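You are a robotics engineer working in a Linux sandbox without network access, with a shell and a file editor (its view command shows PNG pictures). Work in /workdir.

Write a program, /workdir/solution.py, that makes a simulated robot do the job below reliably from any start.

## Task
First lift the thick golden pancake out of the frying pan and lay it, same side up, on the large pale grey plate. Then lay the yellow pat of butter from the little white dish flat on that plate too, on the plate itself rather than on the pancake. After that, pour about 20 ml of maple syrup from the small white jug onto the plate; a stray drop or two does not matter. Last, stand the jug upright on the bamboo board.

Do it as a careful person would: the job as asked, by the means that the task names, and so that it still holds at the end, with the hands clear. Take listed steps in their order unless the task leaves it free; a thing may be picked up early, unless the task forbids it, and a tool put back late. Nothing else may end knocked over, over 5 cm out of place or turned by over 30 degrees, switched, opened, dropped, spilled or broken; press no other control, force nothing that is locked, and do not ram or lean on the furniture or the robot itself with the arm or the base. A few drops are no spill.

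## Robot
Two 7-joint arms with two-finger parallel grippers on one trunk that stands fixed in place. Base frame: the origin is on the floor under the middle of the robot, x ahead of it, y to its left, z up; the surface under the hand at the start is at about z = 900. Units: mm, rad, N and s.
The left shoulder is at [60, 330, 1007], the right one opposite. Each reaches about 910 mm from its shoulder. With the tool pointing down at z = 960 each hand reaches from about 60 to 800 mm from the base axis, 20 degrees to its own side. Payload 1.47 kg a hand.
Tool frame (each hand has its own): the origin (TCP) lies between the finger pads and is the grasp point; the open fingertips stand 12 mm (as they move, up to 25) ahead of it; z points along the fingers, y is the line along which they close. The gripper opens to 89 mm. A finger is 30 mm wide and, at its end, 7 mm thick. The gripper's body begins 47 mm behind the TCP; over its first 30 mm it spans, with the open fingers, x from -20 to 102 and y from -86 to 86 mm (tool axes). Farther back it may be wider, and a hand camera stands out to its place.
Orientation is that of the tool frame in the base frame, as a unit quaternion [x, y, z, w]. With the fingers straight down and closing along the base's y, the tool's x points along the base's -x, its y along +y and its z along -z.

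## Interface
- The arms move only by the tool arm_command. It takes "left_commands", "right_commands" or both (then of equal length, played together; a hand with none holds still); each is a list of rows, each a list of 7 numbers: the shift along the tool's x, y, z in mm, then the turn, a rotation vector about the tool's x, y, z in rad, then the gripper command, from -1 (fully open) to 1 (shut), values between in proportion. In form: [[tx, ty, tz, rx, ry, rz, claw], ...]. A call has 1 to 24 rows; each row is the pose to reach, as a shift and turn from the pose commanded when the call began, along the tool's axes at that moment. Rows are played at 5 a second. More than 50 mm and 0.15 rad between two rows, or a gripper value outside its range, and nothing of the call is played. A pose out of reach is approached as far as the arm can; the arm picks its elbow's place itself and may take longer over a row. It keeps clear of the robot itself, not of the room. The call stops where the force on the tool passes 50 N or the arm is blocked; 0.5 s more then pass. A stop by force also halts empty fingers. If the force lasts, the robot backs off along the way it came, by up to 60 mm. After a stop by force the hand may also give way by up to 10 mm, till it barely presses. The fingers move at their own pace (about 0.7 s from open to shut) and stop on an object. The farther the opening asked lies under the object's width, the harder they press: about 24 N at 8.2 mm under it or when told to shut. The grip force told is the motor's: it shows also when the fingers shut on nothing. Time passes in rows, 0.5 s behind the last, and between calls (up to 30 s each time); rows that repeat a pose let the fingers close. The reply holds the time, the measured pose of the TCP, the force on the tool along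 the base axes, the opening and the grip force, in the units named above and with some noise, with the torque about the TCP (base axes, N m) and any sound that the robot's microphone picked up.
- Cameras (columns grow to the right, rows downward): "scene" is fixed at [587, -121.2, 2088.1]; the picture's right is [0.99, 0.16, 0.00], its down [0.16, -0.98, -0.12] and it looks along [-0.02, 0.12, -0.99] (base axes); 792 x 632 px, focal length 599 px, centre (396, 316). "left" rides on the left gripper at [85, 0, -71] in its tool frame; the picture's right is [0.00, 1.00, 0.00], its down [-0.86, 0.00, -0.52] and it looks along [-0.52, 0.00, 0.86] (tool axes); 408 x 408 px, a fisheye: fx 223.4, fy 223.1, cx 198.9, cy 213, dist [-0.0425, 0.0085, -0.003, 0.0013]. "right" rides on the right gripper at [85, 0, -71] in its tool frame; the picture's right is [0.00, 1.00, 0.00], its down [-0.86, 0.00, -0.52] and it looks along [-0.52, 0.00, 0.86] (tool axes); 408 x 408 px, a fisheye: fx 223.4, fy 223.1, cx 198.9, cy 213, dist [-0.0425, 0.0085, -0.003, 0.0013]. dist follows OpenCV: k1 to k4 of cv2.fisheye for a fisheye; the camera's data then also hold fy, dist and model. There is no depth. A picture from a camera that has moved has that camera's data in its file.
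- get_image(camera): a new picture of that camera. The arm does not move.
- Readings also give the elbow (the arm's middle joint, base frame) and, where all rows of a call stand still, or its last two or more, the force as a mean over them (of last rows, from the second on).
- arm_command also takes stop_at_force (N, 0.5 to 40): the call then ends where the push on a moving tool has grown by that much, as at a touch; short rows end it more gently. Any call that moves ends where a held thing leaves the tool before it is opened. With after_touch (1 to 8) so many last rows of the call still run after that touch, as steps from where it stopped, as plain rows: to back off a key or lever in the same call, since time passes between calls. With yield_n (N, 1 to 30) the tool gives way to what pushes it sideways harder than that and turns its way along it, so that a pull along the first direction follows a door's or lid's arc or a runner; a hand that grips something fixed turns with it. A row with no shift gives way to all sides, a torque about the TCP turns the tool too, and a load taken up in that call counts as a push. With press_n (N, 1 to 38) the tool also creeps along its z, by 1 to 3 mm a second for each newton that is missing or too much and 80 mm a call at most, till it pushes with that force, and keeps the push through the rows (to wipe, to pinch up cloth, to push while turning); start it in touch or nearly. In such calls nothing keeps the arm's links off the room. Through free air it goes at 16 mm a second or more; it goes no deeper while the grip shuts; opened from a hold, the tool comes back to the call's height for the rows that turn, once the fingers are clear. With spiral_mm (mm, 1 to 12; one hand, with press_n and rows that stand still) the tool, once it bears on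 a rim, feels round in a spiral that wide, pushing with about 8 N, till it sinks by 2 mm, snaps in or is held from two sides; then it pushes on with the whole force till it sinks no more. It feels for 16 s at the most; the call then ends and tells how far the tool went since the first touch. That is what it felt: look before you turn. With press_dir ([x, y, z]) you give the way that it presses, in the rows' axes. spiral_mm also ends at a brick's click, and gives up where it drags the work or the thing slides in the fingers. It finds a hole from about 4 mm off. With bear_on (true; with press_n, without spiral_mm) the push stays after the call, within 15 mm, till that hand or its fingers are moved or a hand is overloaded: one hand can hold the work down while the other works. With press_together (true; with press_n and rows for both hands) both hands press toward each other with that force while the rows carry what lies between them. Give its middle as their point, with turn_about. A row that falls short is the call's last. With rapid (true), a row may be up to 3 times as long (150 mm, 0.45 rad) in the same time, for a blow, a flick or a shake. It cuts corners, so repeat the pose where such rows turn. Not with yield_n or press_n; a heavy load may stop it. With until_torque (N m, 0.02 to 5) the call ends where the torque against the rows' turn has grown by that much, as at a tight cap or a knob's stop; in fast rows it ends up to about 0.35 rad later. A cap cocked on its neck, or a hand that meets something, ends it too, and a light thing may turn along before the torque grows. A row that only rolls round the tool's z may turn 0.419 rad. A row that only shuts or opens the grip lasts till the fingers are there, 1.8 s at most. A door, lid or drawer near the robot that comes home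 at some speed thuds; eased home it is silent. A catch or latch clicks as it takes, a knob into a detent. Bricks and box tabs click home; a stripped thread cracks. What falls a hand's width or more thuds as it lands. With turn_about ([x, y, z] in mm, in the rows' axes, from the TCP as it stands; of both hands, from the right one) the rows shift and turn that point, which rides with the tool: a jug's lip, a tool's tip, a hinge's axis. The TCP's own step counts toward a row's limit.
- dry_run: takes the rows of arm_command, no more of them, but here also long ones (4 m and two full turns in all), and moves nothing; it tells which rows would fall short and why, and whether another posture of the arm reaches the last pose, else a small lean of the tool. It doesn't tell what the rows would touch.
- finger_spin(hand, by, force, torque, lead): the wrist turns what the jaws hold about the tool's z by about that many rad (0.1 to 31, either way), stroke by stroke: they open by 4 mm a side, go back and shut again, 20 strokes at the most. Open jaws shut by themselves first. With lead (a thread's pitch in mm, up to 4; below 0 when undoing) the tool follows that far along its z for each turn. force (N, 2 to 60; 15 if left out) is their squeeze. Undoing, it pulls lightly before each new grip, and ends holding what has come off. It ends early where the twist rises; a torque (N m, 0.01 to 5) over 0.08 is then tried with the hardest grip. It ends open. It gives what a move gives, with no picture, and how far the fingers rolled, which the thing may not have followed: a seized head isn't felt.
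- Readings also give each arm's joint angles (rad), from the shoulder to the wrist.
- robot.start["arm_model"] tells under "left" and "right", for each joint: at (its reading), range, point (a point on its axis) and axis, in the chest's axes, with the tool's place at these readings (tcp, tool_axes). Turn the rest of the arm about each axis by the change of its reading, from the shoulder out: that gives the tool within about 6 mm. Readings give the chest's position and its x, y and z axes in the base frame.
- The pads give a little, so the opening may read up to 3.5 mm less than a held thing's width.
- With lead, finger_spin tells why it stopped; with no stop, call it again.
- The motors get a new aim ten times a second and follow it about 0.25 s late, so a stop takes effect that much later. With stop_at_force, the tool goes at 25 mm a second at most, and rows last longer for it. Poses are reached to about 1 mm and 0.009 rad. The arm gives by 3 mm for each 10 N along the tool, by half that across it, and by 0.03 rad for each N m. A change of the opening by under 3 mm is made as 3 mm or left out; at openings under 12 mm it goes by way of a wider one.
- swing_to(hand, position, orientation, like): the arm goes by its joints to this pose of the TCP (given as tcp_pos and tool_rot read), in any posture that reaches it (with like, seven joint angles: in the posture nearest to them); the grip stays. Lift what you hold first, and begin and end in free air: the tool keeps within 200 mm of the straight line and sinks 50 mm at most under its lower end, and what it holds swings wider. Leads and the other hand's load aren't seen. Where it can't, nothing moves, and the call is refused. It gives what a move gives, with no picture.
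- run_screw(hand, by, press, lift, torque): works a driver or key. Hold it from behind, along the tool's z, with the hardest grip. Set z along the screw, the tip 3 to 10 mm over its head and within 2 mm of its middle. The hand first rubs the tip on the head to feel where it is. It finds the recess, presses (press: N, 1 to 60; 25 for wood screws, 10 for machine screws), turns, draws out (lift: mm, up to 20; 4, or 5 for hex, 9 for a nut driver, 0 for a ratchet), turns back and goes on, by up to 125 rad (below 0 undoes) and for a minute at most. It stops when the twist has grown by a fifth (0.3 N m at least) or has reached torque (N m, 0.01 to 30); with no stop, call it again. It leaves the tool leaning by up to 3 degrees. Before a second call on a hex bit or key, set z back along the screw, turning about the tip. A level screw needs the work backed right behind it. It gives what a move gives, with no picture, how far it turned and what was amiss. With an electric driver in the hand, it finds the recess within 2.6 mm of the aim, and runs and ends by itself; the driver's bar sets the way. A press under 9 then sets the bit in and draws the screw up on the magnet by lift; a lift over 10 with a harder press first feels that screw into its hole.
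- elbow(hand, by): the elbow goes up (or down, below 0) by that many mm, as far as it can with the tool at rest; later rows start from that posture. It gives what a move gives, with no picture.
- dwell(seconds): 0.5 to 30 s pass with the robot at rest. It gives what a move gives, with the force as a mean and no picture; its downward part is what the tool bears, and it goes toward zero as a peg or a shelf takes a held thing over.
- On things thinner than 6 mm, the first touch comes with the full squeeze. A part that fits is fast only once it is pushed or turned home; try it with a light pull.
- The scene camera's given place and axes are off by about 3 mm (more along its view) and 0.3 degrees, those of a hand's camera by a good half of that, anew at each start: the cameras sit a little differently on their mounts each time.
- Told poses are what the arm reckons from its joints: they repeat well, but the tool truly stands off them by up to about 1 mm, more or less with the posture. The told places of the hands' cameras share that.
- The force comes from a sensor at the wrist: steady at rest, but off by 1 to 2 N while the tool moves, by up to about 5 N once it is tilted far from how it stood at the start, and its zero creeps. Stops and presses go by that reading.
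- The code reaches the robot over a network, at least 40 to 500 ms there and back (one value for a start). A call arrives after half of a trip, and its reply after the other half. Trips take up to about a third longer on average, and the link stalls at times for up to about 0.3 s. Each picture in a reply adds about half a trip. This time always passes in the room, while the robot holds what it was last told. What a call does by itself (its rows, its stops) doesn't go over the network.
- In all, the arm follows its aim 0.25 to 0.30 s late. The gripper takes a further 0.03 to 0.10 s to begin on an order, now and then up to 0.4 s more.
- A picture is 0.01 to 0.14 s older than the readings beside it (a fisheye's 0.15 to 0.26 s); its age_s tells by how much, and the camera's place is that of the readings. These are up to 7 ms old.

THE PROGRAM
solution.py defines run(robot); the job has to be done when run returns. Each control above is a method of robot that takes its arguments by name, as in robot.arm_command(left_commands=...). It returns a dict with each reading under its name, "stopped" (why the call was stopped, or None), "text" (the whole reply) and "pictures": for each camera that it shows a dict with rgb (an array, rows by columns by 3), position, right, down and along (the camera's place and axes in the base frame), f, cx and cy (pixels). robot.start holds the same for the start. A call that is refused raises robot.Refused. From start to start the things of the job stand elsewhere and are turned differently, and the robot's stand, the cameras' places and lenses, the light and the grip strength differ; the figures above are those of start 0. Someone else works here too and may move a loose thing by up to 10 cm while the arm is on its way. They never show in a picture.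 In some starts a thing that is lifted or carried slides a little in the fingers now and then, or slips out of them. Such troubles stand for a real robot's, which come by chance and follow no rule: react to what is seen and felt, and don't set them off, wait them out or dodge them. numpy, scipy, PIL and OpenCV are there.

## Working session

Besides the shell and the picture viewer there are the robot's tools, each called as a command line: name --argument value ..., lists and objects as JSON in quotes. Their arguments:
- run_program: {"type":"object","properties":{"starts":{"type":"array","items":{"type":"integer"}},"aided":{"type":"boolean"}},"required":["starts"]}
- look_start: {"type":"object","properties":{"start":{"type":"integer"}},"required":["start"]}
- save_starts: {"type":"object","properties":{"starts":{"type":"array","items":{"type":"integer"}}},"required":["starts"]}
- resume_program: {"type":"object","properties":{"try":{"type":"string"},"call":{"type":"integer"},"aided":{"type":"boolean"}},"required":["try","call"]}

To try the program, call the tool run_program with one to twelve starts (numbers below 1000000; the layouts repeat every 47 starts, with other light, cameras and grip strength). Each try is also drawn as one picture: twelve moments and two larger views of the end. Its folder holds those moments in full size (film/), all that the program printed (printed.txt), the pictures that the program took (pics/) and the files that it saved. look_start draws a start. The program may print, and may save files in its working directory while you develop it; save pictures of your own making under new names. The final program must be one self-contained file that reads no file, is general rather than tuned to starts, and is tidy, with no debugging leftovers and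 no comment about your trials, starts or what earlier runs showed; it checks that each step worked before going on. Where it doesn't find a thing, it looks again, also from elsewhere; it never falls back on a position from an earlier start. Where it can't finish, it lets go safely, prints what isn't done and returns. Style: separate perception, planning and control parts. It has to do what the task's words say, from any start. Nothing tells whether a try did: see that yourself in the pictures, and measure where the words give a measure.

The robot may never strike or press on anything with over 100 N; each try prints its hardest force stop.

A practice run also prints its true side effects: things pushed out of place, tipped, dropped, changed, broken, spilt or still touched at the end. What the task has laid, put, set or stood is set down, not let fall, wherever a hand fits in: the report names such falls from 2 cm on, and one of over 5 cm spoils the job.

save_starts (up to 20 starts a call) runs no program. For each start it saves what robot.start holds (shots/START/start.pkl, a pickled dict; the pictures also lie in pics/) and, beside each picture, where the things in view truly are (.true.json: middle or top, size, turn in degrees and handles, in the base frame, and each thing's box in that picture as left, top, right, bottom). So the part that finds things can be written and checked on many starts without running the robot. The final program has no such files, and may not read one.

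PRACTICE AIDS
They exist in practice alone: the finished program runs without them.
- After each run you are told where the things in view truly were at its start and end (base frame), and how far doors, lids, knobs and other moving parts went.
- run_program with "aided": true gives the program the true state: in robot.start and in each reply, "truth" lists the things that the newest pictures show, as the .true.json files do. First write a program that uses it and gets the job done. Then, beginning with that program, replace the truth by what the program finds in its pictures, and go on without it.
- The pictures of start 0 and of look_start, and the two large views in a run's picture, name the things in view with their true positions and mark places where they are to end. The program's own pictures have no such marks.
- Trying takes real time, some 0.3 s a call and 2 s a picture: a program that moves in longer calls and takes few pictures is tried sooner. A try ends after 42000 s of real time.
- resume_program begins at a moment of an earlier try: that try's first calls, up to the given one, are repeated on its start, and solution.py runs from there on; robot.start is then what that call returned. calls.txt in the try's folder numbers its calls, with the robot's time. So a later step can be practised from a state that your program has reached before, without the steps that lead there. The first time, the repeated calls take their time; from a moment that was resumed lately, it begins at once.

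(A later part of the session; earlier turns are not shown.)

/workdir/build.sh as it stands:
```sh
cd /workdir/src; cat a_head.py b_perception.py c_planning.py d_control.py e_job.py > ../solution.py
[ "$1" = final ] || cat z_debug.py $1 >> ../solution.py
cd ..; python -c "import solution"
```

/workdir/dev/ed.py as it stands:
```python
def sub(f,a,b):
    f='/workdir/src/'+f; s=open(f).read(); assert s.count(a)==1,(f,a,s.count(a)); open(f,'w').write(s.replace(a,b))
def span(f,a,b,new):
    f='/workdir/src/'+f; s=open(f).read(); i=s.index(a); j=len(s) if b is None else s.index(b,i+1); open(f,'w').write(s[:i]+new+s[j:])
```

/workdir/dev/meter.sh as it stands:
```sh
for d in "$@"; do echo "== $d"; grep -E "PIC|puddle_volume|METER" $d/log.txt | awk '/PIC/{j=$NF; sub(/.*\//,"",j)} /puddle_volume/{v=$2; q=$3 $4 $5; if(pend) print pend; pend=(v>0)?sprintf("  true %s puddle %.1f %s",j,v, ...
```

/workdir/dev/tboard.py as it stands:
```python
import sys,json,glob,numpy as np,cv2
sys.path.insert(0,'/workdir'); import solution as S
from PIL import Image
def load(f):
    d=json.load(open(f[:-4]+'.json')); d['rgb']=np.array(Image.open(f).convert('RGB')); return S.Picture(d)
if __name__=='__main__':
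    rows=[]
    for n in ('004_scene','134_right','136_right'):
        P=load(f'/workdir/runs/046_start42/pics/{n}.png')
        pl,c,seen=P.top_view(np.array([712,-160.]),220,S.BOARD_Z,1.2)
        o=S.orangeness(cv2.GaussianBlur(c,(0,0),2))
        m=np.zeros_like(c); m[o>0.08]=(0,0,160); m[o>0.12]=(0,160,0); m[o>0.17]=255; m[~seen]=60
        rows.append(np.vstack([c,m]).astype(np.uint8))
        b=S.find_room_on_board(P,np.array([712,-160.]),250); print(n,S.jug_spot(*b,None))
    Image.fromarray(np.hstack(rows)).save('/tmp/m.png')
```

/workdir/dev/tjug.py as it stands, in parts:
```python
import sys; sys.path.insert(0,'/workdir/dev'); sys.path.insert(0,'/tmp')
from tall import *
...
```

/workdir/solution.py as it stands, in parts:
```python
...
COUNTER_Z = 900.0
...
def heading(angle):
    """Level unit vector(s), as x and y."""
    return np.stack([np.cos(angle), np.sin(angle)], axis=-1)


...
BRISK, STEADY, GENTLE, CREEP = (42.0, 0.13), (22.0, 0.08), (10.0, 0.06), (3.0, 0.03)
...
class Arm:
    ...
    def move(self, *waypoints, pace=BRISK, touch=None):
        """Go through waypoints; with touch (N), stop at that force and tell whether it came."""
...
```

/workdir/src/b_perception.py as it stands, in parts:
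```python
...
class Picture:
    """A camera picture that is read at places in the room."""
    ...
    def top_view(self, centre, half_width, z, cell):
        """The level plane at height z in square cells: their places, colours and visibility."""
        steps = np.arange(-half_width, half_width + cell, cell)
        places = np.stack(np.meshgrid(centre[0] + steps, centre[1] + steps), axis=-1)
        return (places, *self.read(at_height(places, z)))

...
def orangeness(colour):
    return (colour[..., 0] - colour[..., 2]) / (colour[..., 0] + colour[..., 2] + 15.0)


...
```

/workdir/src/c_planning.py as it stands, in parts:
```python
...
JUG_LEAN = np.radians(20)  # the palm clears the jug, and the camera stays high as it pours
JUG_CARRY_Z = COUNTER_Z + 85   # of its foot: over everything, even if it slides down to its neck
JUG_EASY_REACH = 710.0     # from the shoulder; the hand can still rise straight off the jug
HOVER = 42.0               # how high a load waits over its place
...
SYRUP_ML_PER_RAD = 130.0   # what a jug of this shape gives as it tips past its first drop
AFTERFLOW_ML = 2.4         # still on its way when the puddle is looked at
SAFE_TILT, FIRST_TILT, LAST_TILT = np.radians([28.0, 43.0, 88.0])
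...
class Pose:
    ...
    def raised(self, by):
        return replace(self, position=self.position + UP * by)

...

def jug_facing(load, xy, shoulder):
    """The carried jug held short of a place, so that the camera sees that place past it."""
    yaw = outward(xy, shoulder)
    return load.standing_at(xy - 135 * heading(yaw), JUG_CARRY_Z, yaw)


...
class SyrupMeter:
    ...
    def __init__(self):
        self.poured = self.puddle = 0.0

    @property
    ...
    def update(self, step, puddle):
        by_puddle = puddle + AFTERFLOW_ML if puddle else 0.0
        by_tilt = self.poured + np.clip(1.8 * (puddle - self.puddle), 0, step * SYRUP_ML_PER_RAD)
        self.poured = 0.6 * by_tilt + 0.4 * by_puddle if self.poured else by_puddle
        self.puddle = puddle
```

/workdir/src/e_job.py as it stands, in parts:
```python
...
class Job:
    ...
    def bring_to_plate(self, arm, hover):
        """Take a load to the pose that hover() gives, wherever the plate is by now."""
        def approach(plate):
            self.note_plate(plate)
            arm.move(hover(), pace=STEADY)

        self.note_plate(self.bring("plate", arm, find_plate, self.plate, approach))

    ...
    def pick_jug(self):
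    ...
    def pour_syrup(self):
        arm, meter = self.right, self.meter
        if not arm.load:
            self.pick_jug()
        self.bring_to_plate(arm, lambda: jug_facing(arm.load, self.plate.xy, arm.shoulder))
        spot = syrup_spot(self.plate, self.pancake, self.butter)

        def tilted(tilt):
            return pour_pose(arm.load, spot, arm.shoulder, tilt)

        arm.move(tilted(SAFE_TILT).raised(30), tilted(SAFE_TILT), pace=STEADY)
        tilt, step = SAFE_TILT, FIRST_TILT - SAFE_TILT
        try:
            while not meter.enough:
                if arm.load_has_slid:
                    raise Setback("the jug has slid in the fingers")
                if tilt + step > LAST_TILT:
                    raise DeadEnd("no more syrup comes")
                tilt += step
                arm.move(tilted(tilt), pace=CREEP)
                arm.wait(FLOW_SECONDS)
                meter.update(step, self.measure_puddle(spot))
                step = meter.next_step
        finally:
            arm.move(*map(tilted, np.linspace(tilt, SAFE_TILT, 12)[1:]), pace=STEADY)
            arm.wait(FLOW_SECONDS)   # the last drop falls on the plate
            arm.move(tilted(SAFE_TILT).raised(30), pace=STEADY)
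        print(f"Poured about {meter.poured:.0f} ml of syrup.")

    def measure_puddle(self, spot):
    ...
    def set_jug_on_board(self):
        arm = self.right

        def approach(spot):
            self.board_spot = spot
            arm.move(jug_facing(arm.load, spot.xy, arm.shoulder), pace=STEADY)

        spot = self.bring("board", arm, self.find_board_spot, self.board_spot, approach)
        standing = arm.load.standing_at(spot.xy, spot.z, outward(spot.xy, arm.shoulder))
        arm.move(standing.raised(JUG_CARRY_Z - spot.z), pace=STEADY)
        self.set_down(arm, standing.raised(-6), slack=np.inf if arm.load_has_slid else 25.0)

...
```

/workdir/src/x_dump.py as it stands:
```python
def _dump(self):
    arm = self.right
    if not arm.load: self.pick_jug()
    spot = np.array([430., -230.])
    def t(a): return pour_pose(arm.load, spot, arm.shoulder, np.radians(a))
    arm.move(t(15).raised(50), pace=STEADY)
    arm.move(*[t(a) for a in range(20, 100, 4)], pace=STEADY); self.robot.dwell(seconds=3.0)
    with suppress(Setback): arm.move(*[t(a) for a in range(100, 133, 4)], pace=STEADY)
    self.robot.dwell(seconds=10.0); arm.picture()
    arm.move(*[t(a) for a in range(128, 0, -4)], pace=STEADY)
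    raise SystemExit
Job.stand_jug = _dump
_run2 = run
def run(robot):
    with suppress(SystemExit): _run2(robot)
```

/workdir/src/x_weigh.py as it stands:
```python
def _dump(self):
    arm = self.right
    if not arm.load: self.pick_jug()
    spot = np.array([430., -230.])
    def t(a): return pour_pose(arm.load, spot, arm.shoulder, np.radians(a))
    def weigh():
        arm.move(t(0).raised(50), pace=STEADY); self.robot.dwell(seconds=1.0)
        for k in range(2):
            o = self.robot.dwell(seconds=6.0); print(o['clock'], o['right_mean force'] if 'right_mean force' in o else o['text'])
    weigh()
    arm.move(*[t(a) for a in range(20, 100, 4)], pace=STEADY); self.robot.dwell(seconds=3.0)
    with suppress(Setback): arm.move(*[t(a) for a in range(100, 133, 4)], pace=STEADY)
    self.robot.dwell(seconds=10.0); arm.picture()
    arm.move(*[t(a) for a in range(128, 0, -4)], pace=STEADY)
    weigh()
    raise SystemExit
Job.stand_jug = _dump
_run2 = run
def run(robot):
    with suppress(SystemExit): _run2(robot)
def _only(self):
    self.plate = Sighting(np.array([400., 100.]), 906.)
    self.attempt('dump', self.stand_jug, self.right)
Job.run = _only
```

```bash
cd /workdir; for d in 014_start13 016_start0 019_start9 020_start13 030_start25 030_start27; do echo "== $d"; grep -m1 -B2 -A4 "left the tool" runs/$d/log.txt | grep -v "^    " | cut -c1-135; done; sed -n 70,74p runs/045_start105/calls.txt | cut -c1-200; grep -n -A3 "set_gap<pick_jug" runs/056_start20094/log.txt | tail -4 | cut -c1-120; bash dev/meter.sh runs/056_start20094 runs/056_start9076 runs/056_start20001
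```

```text
== 014_start13
71 106.4 hold_jug<pour_syrup r 314 10 940 Fz 2.2 gap 76.0 0.0 
72 108.2 set_gap<hold_jug r 314 10 940 Fz 3.7 gap 59.2 25.9 
73 110.1 hold_jug<pour_syrup r 314 9 986 Fz -3.4 gap 48.8 25.0 ): the held thing left the tool; the commanded 
74 111.7 set_gap<recover l 300 500 1200 Fz 0.0 gap 88.7 0.0 
75 112.8 recover l 300 500 1200 Fz 0.0 gap 88.7 0.0 
76 114.3 set_gap<recover r 314 9 986 Fz 0.1 gap 88.4 0.0 
77 115.8 recover r 314 9 1030 Fz -0.1 gap 88.4 0.0 
== 016_start0
60 76.4 pick_jug<pour_syrup r 442 -207 943 Fz 0.5 gap 75.9 0.0 
61 77.6 set_gap<pick_jug r 442 -207 943 Fz 0.2 gap 59.6 23.9 
62 79.4 pick_jug<pour_syrup r 443 -207 998 Fz 0.2 gap 49.6 0.0 ): the held thing left the tool; the commanded 
63 80.1 set_gap<recover r 443 -207 998 Fz 1.1 gap 48.7 23.6 
64 81.2 set_down<put_back r 442 -207 998 Fz 0.9 gap 48.7 24.0 ): the force on the tool changed by as much as 
65 82.3 set_gap<set_down r 442 -207 998 Fz 0.3 gap 88.5 0.0 
66 84.9 set_down<put_back r 442 -207 1098 Fz 0.3 gap 88.5 0.1 
== 019_start9
10 19.0 pick_jug<_dump r 380 -172 942 Fz -1.3 gap 76.0 0.0 
11 20.8 set_gap<pick_jug r 380 -171 942 Fz -1.2 gap 59.6 27.6 
12 22.8 pick_jug<_dump r 380 -172 1009 Fz -1.4 gap 37.2 1.6 ): the held thing left the tool; the commanded 
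13 23.7 set_gap<recover r 380 -172 1009 Fz -1.4 gap 0.0 21.7 
14 25.4 set_gap<recover r 380 -172 1009 Fz -1.3 gap 88.8 0.0 
15 26.3 rise<recover r 380 -172 1030 Fz -1.4 gap 88.8 0.1 
16 27.9 travel<pick_jug r 409 -132 1034 Fz -1.0 gap 88.8 0.1 
== 020_start13
64 102.4 pick_jug<pour_syrup r 312 10 942 Fz 0.4 gap 76.0 0.1 
65 104.4 set_gap<pick_jug r 312 10 942 Fz 0.7 gap 59.2 26.2 
66 106.6 pick_jug<pour_syrup r 312 9 1011 Fz -0.2 gap 14.4 3.2 ): the held thing left the tool; the commanded 
67 108.0 wait<feels_something r 312 10 1011 Fz 0.2 gap 0.0 15.0 
68 109.3 wait<feels_something r 312 10 1011 Fz 0.2 gap 0.0 15.0 
69 110.7 wait<feels_something r 312 10 1011 Fz 0.1 gap 0.0 15.1 
70 112.3 set_gap<recover r 312 10 1011 Fz 0.1 gap 88.7 0.0 
== 030_start25
35 58.2 pick_butter<serve_butter l 420 352 939 Fz 1.6 gap 42.0 0.1 
36 59.5 set_gap<pick_butter l 420 352 940 Fz 1.9 gap 25.2 1.4 
37 61.1 set_gap<pick_butter l 420 352 939 Fz 1.4 gap 21.9 0.1 : the held thing left the tool; the commanded p
38 62.4 set_gap<recover l 420 352 939 Fz 1.2 gap 42.0 0.1 
39 64.3 rise<recover l 420 352 1030 Fz 1.0 gap 42.0 0.0 
40 65.7 set_gap<recover l 420 352 1030 Fz 1.3 gap 88.8 0.0 
41 67.0 travel<serve_butter l 420 352 994 Fz 1.3 gap 88.8 0.0 
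== 030_start27
51 78.9 pick_butter<serve_butter l 418 303 939 Fz 0.0 gap 42.5 0.1 
52 80.2 set_gap<pick_butter l 418 303 939 Fz 0.7 gap 19.5 2.6 
53 81.6 set_gap<pick_butter l 418 303 939 Fz 0.1 gap 18.3 0.0 : the held thing left the tool; the commanded p
54 82.8 set_gap<recover l 418 304 939 Fz 0.1 gap 38.4 0.0 
55 84.7 rise<recover l 418 303 1030 Fz -0.4 gap 38.4 0.2 
56 86.1 set_gap<recover l 418 303 1030 Fz -0.3 gap 88.3 0.1 
57 87.3 travel<serve_butter l 418 303 994 Fz -0.2 gap 88.3 0.1 
70 98.0 s dwell
71 99.0 s arm_command
72 99.8 s arm_command
73 101.2 s arm_command
74 102.7 s arm_command
99:68 83.7 set_gap<pick_jug r 492 -154 942 Fz -0.3 gap 59.2 27.4 
100-69 86.1 pick_jug<pour_syrup r 492 -154 1027 Fz -3.9 gap 59.2 28.2 
101-70 91.5 approach<bring r 415 -50 1028 Fz -2.7 gap 58.8 26.9 
102-71 96.1 approach<bring r 353 37 1027 Fz -3.3 gap 58.8 26.6 
== runs/056_start20094
  true 56 puddle 0.4 0.01s cmd 3.0 meter 2.8
  true 58 puddle 5.3 0.01s cmd 3.0 meter 8.8
  true 62 puddle 13.9 0.01s cmd 3.0 meter 15.9
  true 63 puddle 18.1 0.01s cmd 1.8 meter 20.2
== runs/056_start9076
  true 61 puddle 3.6 0.01s cmd 3.0 meter 6.0
  true 64 puddle 11.5 0.01s cmd 3.0 meter 13.2
  true 67 puddle 17.8 0.01s cmd 3.0 meter 20.1
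== runs/056_start20001
  true 64 puddle 6.4 0.01s cmd 3.0 meter 8.8
  true 67 puddle 12.1 0.01s cmd 3.0 meter 15.2
  true 69 puddle 17.7 0.01s cmd 2.1 meter 20.0
```

```bash
cd /workdir; cat > /tmp/e5.py <<'E'
import sys; sys.path.insert(0,'/workdir/dev')
from ed import *
sub('c_planning.py','''JUG_CARRY_Z = COUNTER_Z + 85   # of its foot: over everything, even if it slides down to its neck
''','''JUG_CARRY_Z = COUNTER_Z + 45   # of its foot: just over plate and pancake
JUG_LOOK_Z = COUNTER_Z + 85    # the camera then takes in the whole plate
''')
sub('c_planning.py','def jug_facing(load, xy, shoulder):','def jug_facing(load, xy, shoulder, z=JUG_LOOK_Z):')
sub('c_planning.py','xy - 135 * heading(yaw), JUG_CARRY_Z, yaw)','xy - 135 * heading(yaw), z, yaw)')
sub('e_job.py','''            self.pick_jug()
        self.bring_to_plate(''','''            self.pick_jug()
            arm.move(jug_facing(arm.load, self.plate.xy, arm.shoulder, JUG_CARRY_Z), pace=STEADY)
        self.bring_to_plate(''')
sub('e_job.py','standing.raised(JUG_CARRY_Z - spot.z)','standing.raised(HOVER)')
E
python /tmp/e5.py; (cat src/x_dump.py; tail -4 src/x_weigh.py) > src/x_total.py; bash build.sh x_total.py; tail -6 solution.py
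```

```text
def run(robot):
    with suppress(SystemExit): _run2(robot)
def _only(self):
    self.plate = Sighting(np.array([400., 100.]), 906.)
    self.attempt('dump', self.stand_jug, self.right)
Job.run = _only
```

run_program --starts '[9076,20001,20094,20042,20043]' --aided true

```text
start 9076: the program ran to its end; ended at 67 s after 25 calls; force stops 0; side effects: spilled 67 ml or g; syrup jug is still touched; something was spilt; picture: runs/057_start9076/film.png
truly, at the start (base frame, mm): golden pancake middle [749.0, 409.0, 960.0]; serving plate middle [374.0, 106.0, 912.0], turned 0.0 degrees; butter pat middle [370.0, 400.0, 914.0]; syrup jug middle [338.0, -198.0, 940.0], turned -108.0 degrees; bamboo board top [662.0, -110.0, 918.0], turned -90.0 degrees; butter dish middle [370.0, 400.0, 910.0], turned -90.0 degrees
truly, at the end (base frame, mm): golden pancake middle [749.0, 409.0, 960.0]; serving plate middle [374.0, 106.0, 912.0], turned 0.0 degrees; butter pat middle [370.0, 400.0, 914.0]; syrup jug middle [442.0, -182.0, 988.0], turned 79.0 degrees; bamboo board top [662.0, -110.0, 918.0], turned -90.0 degrees; fork middle [650.0, -152.0, 929.0], turned -2.0 degrees; bamboo board middle [662.0, -110.0, 909.0], turned -90.0 degrees; spoon middle [650.0, -195.0, 927.0], turned 1.0 degrees; top kitchen unit drawer middle [497.0, -42.0, 778.0], slid to 0.0 (shut 0.0, open 475.0); butter dish middle [370.0, 400.0, 910.0], turned -90.0 degrees; small dark pancake middle [592.0, -478.0, 929.0]; cooling rack middle [650.0, -475.0, 908.0], turned -88.0 degrees; second kitchen unit drawer middle [497.0, -42.0, 635.0], slid to 0.0 (shut 0.0, open 475.0); large dark pancake middle [706.0, -472.0, 931.0]; back right knob middle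 [577.0, 495.0, 916.0], turned to 0.0 degrees (shut 0.0, open 160.0); back left knob middle [577.0, 575.0, 916.0], turned to 0.0 degrees (shut 0.0, open 160.0)
truly, parts that move: back right knob turns from 0 (shut) to 160 (open) degrees: 0 at the start, 0 to 0 on the way, 0 at the end; back left knob turns from 0 (shut) to 160 (open) degrees: 0 at the start, 0 to 0 on the way, 0 at the end; front right knob turns from 0 (shut) to 160 (open) degrees: 0 at the start, 0 to 0 on the way, 0 at the end; oven temperature dial turns from 0 (shut) to 260 (open) degrees: 0 at the start, 0 to 0 on the way, 0 at the end; front left knob turns from 0 (shut) to 160 (open) degrees: 0 at the start, 0 to 0 on the way, 0 at the end; oven mode dial turns from 0 (shut) to 270 (open) degrees: 0 at the start, 0 to 0 on the way, 0 at the end; top kitchen unit drawer slides from 0 (shut) to 475 (open) mm: 0 at the start, 0 to 0 on the way, 0 at the end; second kitchen unit drawer slides from 0 (shut) to 475 (open) mm: 0 at the start, 0 to 0 on the way, 0 at the end

start 20001: the program ran to its end; ended at 55 s after 20 calls; force stops 0; side effects: spilled 60 ml or g; syrup jug is still touched; something was spilt; picture: runs/057_start20001/film.png
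truly, at the start (base frame, mm): golden pancake middle [749.0, 309.0, 960.0]; serving plate middle [375.0, 90.0, 912.0], turned 3.0 degrees; butter pat middle [370.0, 300.0, 914.0]; syrup jug middle [382.0, -240.0, 940.0], turned 156.0 degrees; bamboo board top [662.0, -210.0, 918.0], turned -90.0 degrees; butter dish middle [370.0, 300.0, 910.0], turned -90.0 degrees; front right knob middle [577.0, 315.0, 916.0], turned to 0.0 degrees (shut 0.0, open 160.0); oven temperature dial middle [237.0, 265.0, 806.0], turned to 0.0 degrees (shut 0.0, open 260.0); bamboo board middle [662.0, -210.0, 909.0], turned -90.0 degrees; back right knob middle [577.0, 395.0, 916.0], turned to 0.0 degrees (shut 0.0, open 160.0); fork middle [650.0, -252.0, 929.0], turned -2.0 degrees; top kitchen unit drawer middle [497.0, -142.0, 778.0], slid to 0.0 (shut 0.0, open 475.0); spoon middle [650.0, -295.0, 927.0], turned 1.0 degrees
truly, at the end (base frame, mm): golden pancake middle [749.0, 309.0, 960.0]; serving plate middle [375.0, 90.0, 912.0], turned 3.0 degrees; butter pat middle [370.0, 300.0, 914.0]; syrup jug middle [439.0, -182.0, 988.0], turned 80.0 degrees; bamboo board top [662.0, -210.0, 918.0], turned -90.0 degrees; top kitchen unit drawer middle [497.0, -142.0, 778.0], slid to 0.0 (shut 0.0, open 475.0); bamboo board middle [662.0, -210.0, 909.0], turned -90.0 degrees; fork middle [650.0, -252.0, 929.0], turned -2.0 degrees; spoon middle [650.0, -295.0, 927.0], turned 1.0 degrees; butter dish middle [370.0, 300.0, 910.0], turned -90.0 degrees; second kitchen unit drawer middle [497.0, -142.0, 635.0], slid to 0.0 (shut 0.0, open 475.0); back left knob middle [577.0, 475.0, 916.0], turned to 0.0 degrees (shut 0.0, open 160.0); front left knob middle [577.0, 555.0, 916.0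], turned to 0.0 degrees (shut 0.0, open 160.0); back right knob middle [577.0, 395.0, 916.0], turned to 0.0 degrees (shut 0.0, open 160.0); oven mode dial middle [237.0, 605.0, 806.0], turned to 0.0 degrees (shut 0.0, open 270.0); small dark pancake middle [592.0, -578.0, 929.0]
truly, parts that move: front right knob turns from 0 (shut) to 160 (open) degrees: 0 at the start, 0 to 0 on the way, 0 at the end; oven temperature dial turns from 0 (shut) to 260 (open) degrees: 0 at the start, 0 to 0 on the way, 0 at the end; back right knob turns from 0 (shut) to 160 (open) degrees: 0 at the start, 0 to 0 on the way, 0 at the end; top kitchen unit drawer slides from 0 (shut) to 475 (open) mm: 0 at the start, 0 to 0 on the way, 0 at the end; back left knob turns from 0 (shut) to 160 (open) degrees: 0 at the start, 0 to 0 on the way, 0 at the end; front left knob turns from 0 (shut) to 160 (open) degrees: 0 at the start, 0 to 0 on the way, 0 at the end; oven mode dial turns from 0 (shut) to 270 (open) degrees: 0 at the start, 0 to 0 on the way, 0 at the end; second kitchen unit drawer slides from 0 (shut) to 475 (open) mm: 0 at the start, 0 to 0 on the way, 0 at the end

start 20094: the program ran to its end; ended at 53 s after 20 calls; force stops 0; side effects: spilled 74 ml or g; syrup jug is still touched; something was spilt; picture: runs/057_start20094/film.png
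truly, at the start (base frame, mm): golden pancake middle [799.0, 359.0, 960.0]; serving plate middle [440.0, 150.0, 912.0], turned -90.0 degrees; butter pat middle [420.0, 350.0, 914.0]; syrup jug middle [499.0, -152.0, 940.0], turned 29.0 degrees; bamboo board top [712.0, -160.0, 918.0], turned -90.0 degrees; butter dish middle [420.0, 350.0, 910.0], turned -90.0 degrees; oven temperature dial middle [287.0, 315.0, 806.0], turned to 0.0 degrees (shut 0.0, open 260.0); front right knob middle [627.0, 365.0, 916.0], turned to 0.0 degrees (shut 0.0, open 160.0)
truly, at the end (base frame, mm): golden pancake middle [799.0, 359.0, 960.0]; serving plate middle [440.0, 150.0, 912.0], turned -90.0 degrees; butter pat middle [420.0, 350.0, 914.0]; syrup jug middle [442.0, -185.0, 989.0], turned 69.0 degrees; bamboo board top [712.0, -160.0, 918.0], turned -90.0 degrees; top kitchen unit drawer middle [547.0, -92.0, 778.0], slid to 0.0 (shut 0.0, open 475.0); bamboo board middle [712.0, -160.0, 909.0], turned -90.0 degrees; fork middle [700.0, -202.0, 929.0], turned -2.0 degrees; spoon middle [700.0, -245.0, 927.0], turned 1.0 degrees; butter dish middle [420.0, 350.0, 910.0], turned -90.0 degrees; second kitchen unit drawer middle [547.0, -92.0, 635.0], slid to 0.0 (shut 0.0, open 475.0); small dark pancake middle [642.0, -528.0, 929.0]; oven mode dial middle [287.0, 655.0, 806.0], turned to 0.0 degrees (shut 0.0, open 270.0); back left knob middle [627.0, 525.0, 916.0], turned to 0.0 degrees (shut 0.0, open 160.0); oven temperature dial middle [287.0, 315.0, 806.0], turned to 0.0 degrees (shut 0.0, open 260.0); cooling rack middle [700.0, -525.0, 908.0], turned -88.0 degrees
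truly, parts that move: oven temperature dial turns from 0 (shut) to 260 (open) degrees: 0 at the start, 0 to 0 on the way, 0 at the end; front right knob turns from 0 (shut) to 160 (open) degrees: 0 at the start, 0 to 0 on the way, 0 at the end; oven mode dial turns from 0 (shut) to 270 (open) degrees: 0 at the start, 0 to 0 on the way, 0 at the end; back left knob turns from 0 (shut) to 160 (open) degrees: 0 at the start, 0 to 0 on the way, 0 at the end; back right knob turns from 0 (shut) to 160 (open) degrees: 0 at the start, 0 to 0 on the way, 0 at the end; front left knob turns from 0 (shut) to 160 (open) degrees: 0 at the start, 0 to 0 on the way, 0 at the end; top kitchen unit drawer slides from 0 (shut) to 475 (open) mm: 0 at the start, 0 to 0 on the way, 0 at the end; second kitchen unit drawer slides from 0 (shut) to 475 (open) mm: 0 at the start, 0 to 0 on the way, 0 at the end

start 20042: the program ran to its end; ended at 67 s after 22 calls; force stops 0; side effects: spilled 64 ml or g; syrup jug is still touched; something was spilt; picture: runs/057_start20042/film.png
truly, at the start (base frame, mm): golden pancake middle [749.0, 309.0, 960.0]; serving plate middle [390.0, 100.0, 912.0], turned -90.0 degrees; butter pat middle [370.0, 300.0, 914.0]; syrup jug middle [340.0, -165.0, 940.0], turned -32.0 degrees; bamboo board top [662.0, -210.0, 918.0], turned -90.0 degrees; butter dish middle [370.0, 300.0, 910.0], turned -90.0 degrees; top kitchen unit drawer middle [497.0, -142.0, 778.0], slid to 0.0 (shut 0.0, open 475.0)
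truly, at the end (base frame, mm): golden pancake middle [749.0, 309.0, 960.0]; serving plate middle [390.0, 100.0, 912.0], turned -90.0 degrees; butter pat middle [370.0, 300.0, 914.0]; syrup jug middle [438.0, -181.0, 988.0], turned 81.0 degrees; bamboo board top [662.0, -210.0, 918.0], turned -90.0 degrees; top kitchen unit drawer middle [497.0, -142.0, 778.0], slid to 0.0 (shut 0.0, open 475.0); bamboo board middle [662.0, -210.0, 909.0], turned -90.0 degrees; fork middle [650.0, -252.0, 929.0], turned -2.0 degrees; spoon middle [650.0, -295.0, 927.0], turned 1.0 degrees; butter dish middle [370.0, 300.0, 910.0], turned -90.0 degrees; second kitchen unit drawer middle [497.0, -142.0, 635.0], slid to 0.0 (shut 0.0, open 475.0); back left knob middle [577.0, 475.0, 916.0], turned to 0.0 degrees (shut 0.0, open 160.0); front left knob middle [577.0, 555.0, 916.0], turned to 0.0 degrees (shut 0.0, open 160.0); back right knob middle [577.0, 395.0, 916.0], turned to 0.0 degrees (shut 0.0, open 160.0); oven mode dial middle [237.0, 605.0, 806.0], turned to 0.0 degrees (shut 0.0, open 270.0); small dark pancake middle [592.0, -578.0, 929.0]
truly, parts that move: top kitchen unit drawer slides from 0 (shut) to 475 (open) mm: 0 at the start, 0 to 0 on the way, 0 at the end; back left knob turns from 0 (shut) to 160 (open) degrees: 0 at the start, 0 to 0 on the way, 0 at the end; front left knob turns from 0 (shut) to 160 (open) degrees: 0 at the start, 0 to 0 on the way, 0 at the end; back right knob turns from 0 (shut) to 160 (open) degrees: 0 at the start, 0 to 0 on the way, 0 at the end; oven mode dial turns from 0 (shut) to 270 (open) degrees: 0 at the start, 0 to 0 on the way, 0 at the end; front right knob turns from 0 (shut) to 160 (open) degrees: 0 at the start, 0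 to 0 on the way, 0 at the end; second kitchen unit drawer slides from 0 (shut) to 475 (open) mm: 0 at the start, 0 to 0 on the way, 0 at the end

start 20043: the program ran to its end; ended at 58 s after 20 calls; force stops 0; side effects: spilled 73 ml or g; syrup jug is still touched; something was spilt; picture: runs/057_start20043/film.png
truly, at the start (base frame, mm): golden pancake middle [749.0, 409.0, 960.0]; serving plate middle [359.0, 177.0, 912.0], turned -8.0 degrees; butter pat middle [370.0, 400.0, 914.0]; syrup jug middle [360.0, -214.0, 940.0], turned 174.0 degrees; bamboo board top [662.0, -110.0, 918.0], turned -90.0 degrees; butter dish middle [370.0, 400.0, 910.0], turned -90.0 degrees; front right knob middle [577.0, 415.0, 916.0], turned to 0.0 degrees (shut 0.0, open 160.0); back right knob middle [577.0, 495.0, 916.0], turned to 0.0 degrees (shut 0.0, open 160.0); oven temperature dial middle [237.0, 365.0, 806.0], turned to 0.0 degrees (shut 0.0, open 260.0)
truly, at the end (base frame, mm): golden pancake middle [749.0, 409.0, 960.0]; serving plate middle [359.0, 177.0, 912.0], turned -8.0 degrees; butter pat middle [370.0, 400.0, 914.0]; syrup jug middle [437.0, -180.0, 987.0], turned 80.0 degrees; bamboo board top [662.0, -110.0, 918.0], turned -90.0 degrees; fork middle [650.0, -152.0, 929.0], turned -2.0 degrees; bamboo board middle [662.0, -110.0, 909.0], turned -90.0 degrees; spoon middle [650.0, -195.0, 927.0], turned 1.0 degrees; top kitchen unit drawer middle [497.0, -42.0, 778.0], slid to 0.0 (shut 0.0, open 475.0); butter dish middle [370.0, 400.0, 910.0], turned -90.0 degrees; small dark pancake middle [592.0, -478.0, 929.0]; cooling rack middle [650.0, -475.0, 908.0], turned -88.0 degrees; second kitchen unit drawer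 middle [497.0, -42.0, 635.0], slid to 0.0 (shut 0.0, open 475.0); back right knob middle [577.0, 495.0, 916.0], turned to 0.0 degrees (shut 0.0, open 160.0); large dark pancake middle [706.0, -472.0, 931.0]; back left knob middle [577.0, 575.0, 916.0], turned to 0.0 degrees (shut 0.0, open 160.0)
truly, parts that move: front right knob turns from 0 (shut) to 160 (open) degrees: 0 at the start, 0 to 0 on the way, 0 at the end; back right knob turns from 0 (shut) to 160 (open) degrees: 0 at the start, 0 to 0 on the way, 0 at the end; oven temperature dial turns from 0 (shut) to 260 (open) degrees: 0 at the start, 0 to 0 on the way, 0 at the end; back left knob turns from 0 (shut) to 160 (open) degrees: 0 at the start, 0 to 0 on the way, 0 at the end; front left knob turns from 0 (shut) to 160 (open) degrees: 0 at the start, 0 to 0 on the way, 0 at the end; oven mode dial turns from 0 (shut) to 270 (open) degrees: 0 at the start, 0 to 0 on the way, 0 at the end; top kitchen unit drawer slides from 0 (shut) to 475 (open) mm: 0 at the start, 0 to 0 on the way, 0 at the end; second kitchen unit drawer slides from 0 (shut) to 475 (open) mm: 0 at the start, 0 to 0 on the way, 0 at the end
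```

```bash
cd /workdir; bash build.sh final; grep -E "puddle_volume" runs/056_start9076/log.txt | tr '\n' ' '; python - <<'E'
import sys,pickle; sys.path.insert(0,'/workdir/dev')
from tboard import *
rows=[]
for run,c in (('056_start9076',(374,106)),('056_start20043',(359,177))):
  cols=[]
  for f in sorted(glob.glob(f'/workdir/runs/{run}/p*measure_puddle.pkl'))[-5:]:
    P=S.Picture(pickle.load(open(f,'rb'))); pl,col,seen=P.top_view(np.array(c)+[-10,-40.],70,908,0.6)
    o=S.orangeness(cv2.GaussianBlur(col,(0,0),1.6)); b=np.percentile(o[seen],15)
    m=np.zeros_like(col); m[o>b+0.06]=(0,0,160); m[o>b+0.10]=(0,160,0); m[o>b+0.14]=255; m[~seen]=60
    cols.append(np.vstack([col.clip(0,255),m]) if '9076' in run else col.clip(0,255))
  rows.append(np.hstack(cols))
Image.fromarray(np.vstack(rows).astype(np.uint8)).save('/tmp/m.png')
E
```

```text
    puddle_volume 0.0  0.01s     puddle_volume 0.0  0.01s     puddle_volume 0.0  0.01s     puddle_volume 0.0  0.01s     puddle_volume 0.0  0.01s     puddle_volume 0.0  0.01s     puddle_volume 3.5751699811574857  0.01s     puddle_volume 11.481859277748379  0.01s     puddle_volume 17.82056938849266  0.01s 
```

View /tmp/m.png

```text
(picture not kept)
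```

```bash
cd /workdir; cat > /tmp/e6.py <<'E'
import sys; sys.path.insert(0,'/workdir/dev')
from ed import *
sub('c_planning.py','''        self.poured = self.puddle = 0.0
''','''        self.poured, self.puddle = UNSEEN_ML, 0.0
''')
sub('c_planning.py','''        by_puddle = puddle + AFTERFLOW_ML if puddle else 0.0
''','')
sub('c_planning.py','''        self.poured = 0.6 * by_tilt + 0.4 * by_puddle if self.poured else by_puddle
        self.puddle = puddle
''','''        self.poured = 0.6 * by_tilt + 0.4 * (puddle + UNSEEN_ML)
        self.puddle = puddle

''')
sub('c_planning.py','AFTERFLOW_ML = 2.4         # still on its way when the puddle is looked at','UNSEEN_ML = 2.4            # too thin to see, or still on its way when the puddle is looked at')
E
python /tmp/e6.py; bash build.sh final; awk 'length>104{print FILENAME": "FNR}' solution.py; grep -n "\.q\b\|AFTERFLOW\|open(\|pickle" solution.py; python -m pyflakes solution.py 2>&1 | head; wc -l solution.py; cp solution.py /tmp/sol_058.py; python -c "
import random; random.seed(7); s=[x for x in random.sample(range(30000,999999),14) if x%47!=36][:12]; print(s,[x%47 for x in s])"
```

```text
python3.13: No module named pyflakes
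1292 solution.py
[369563, 188176, 444002, 712554, 80631, 105954, 891168, 591913, 128702, 413452, 641097, 90816] [2, 35, 40, 34, 26, 16, 1, 42, 16, 40, 17, 12]
```

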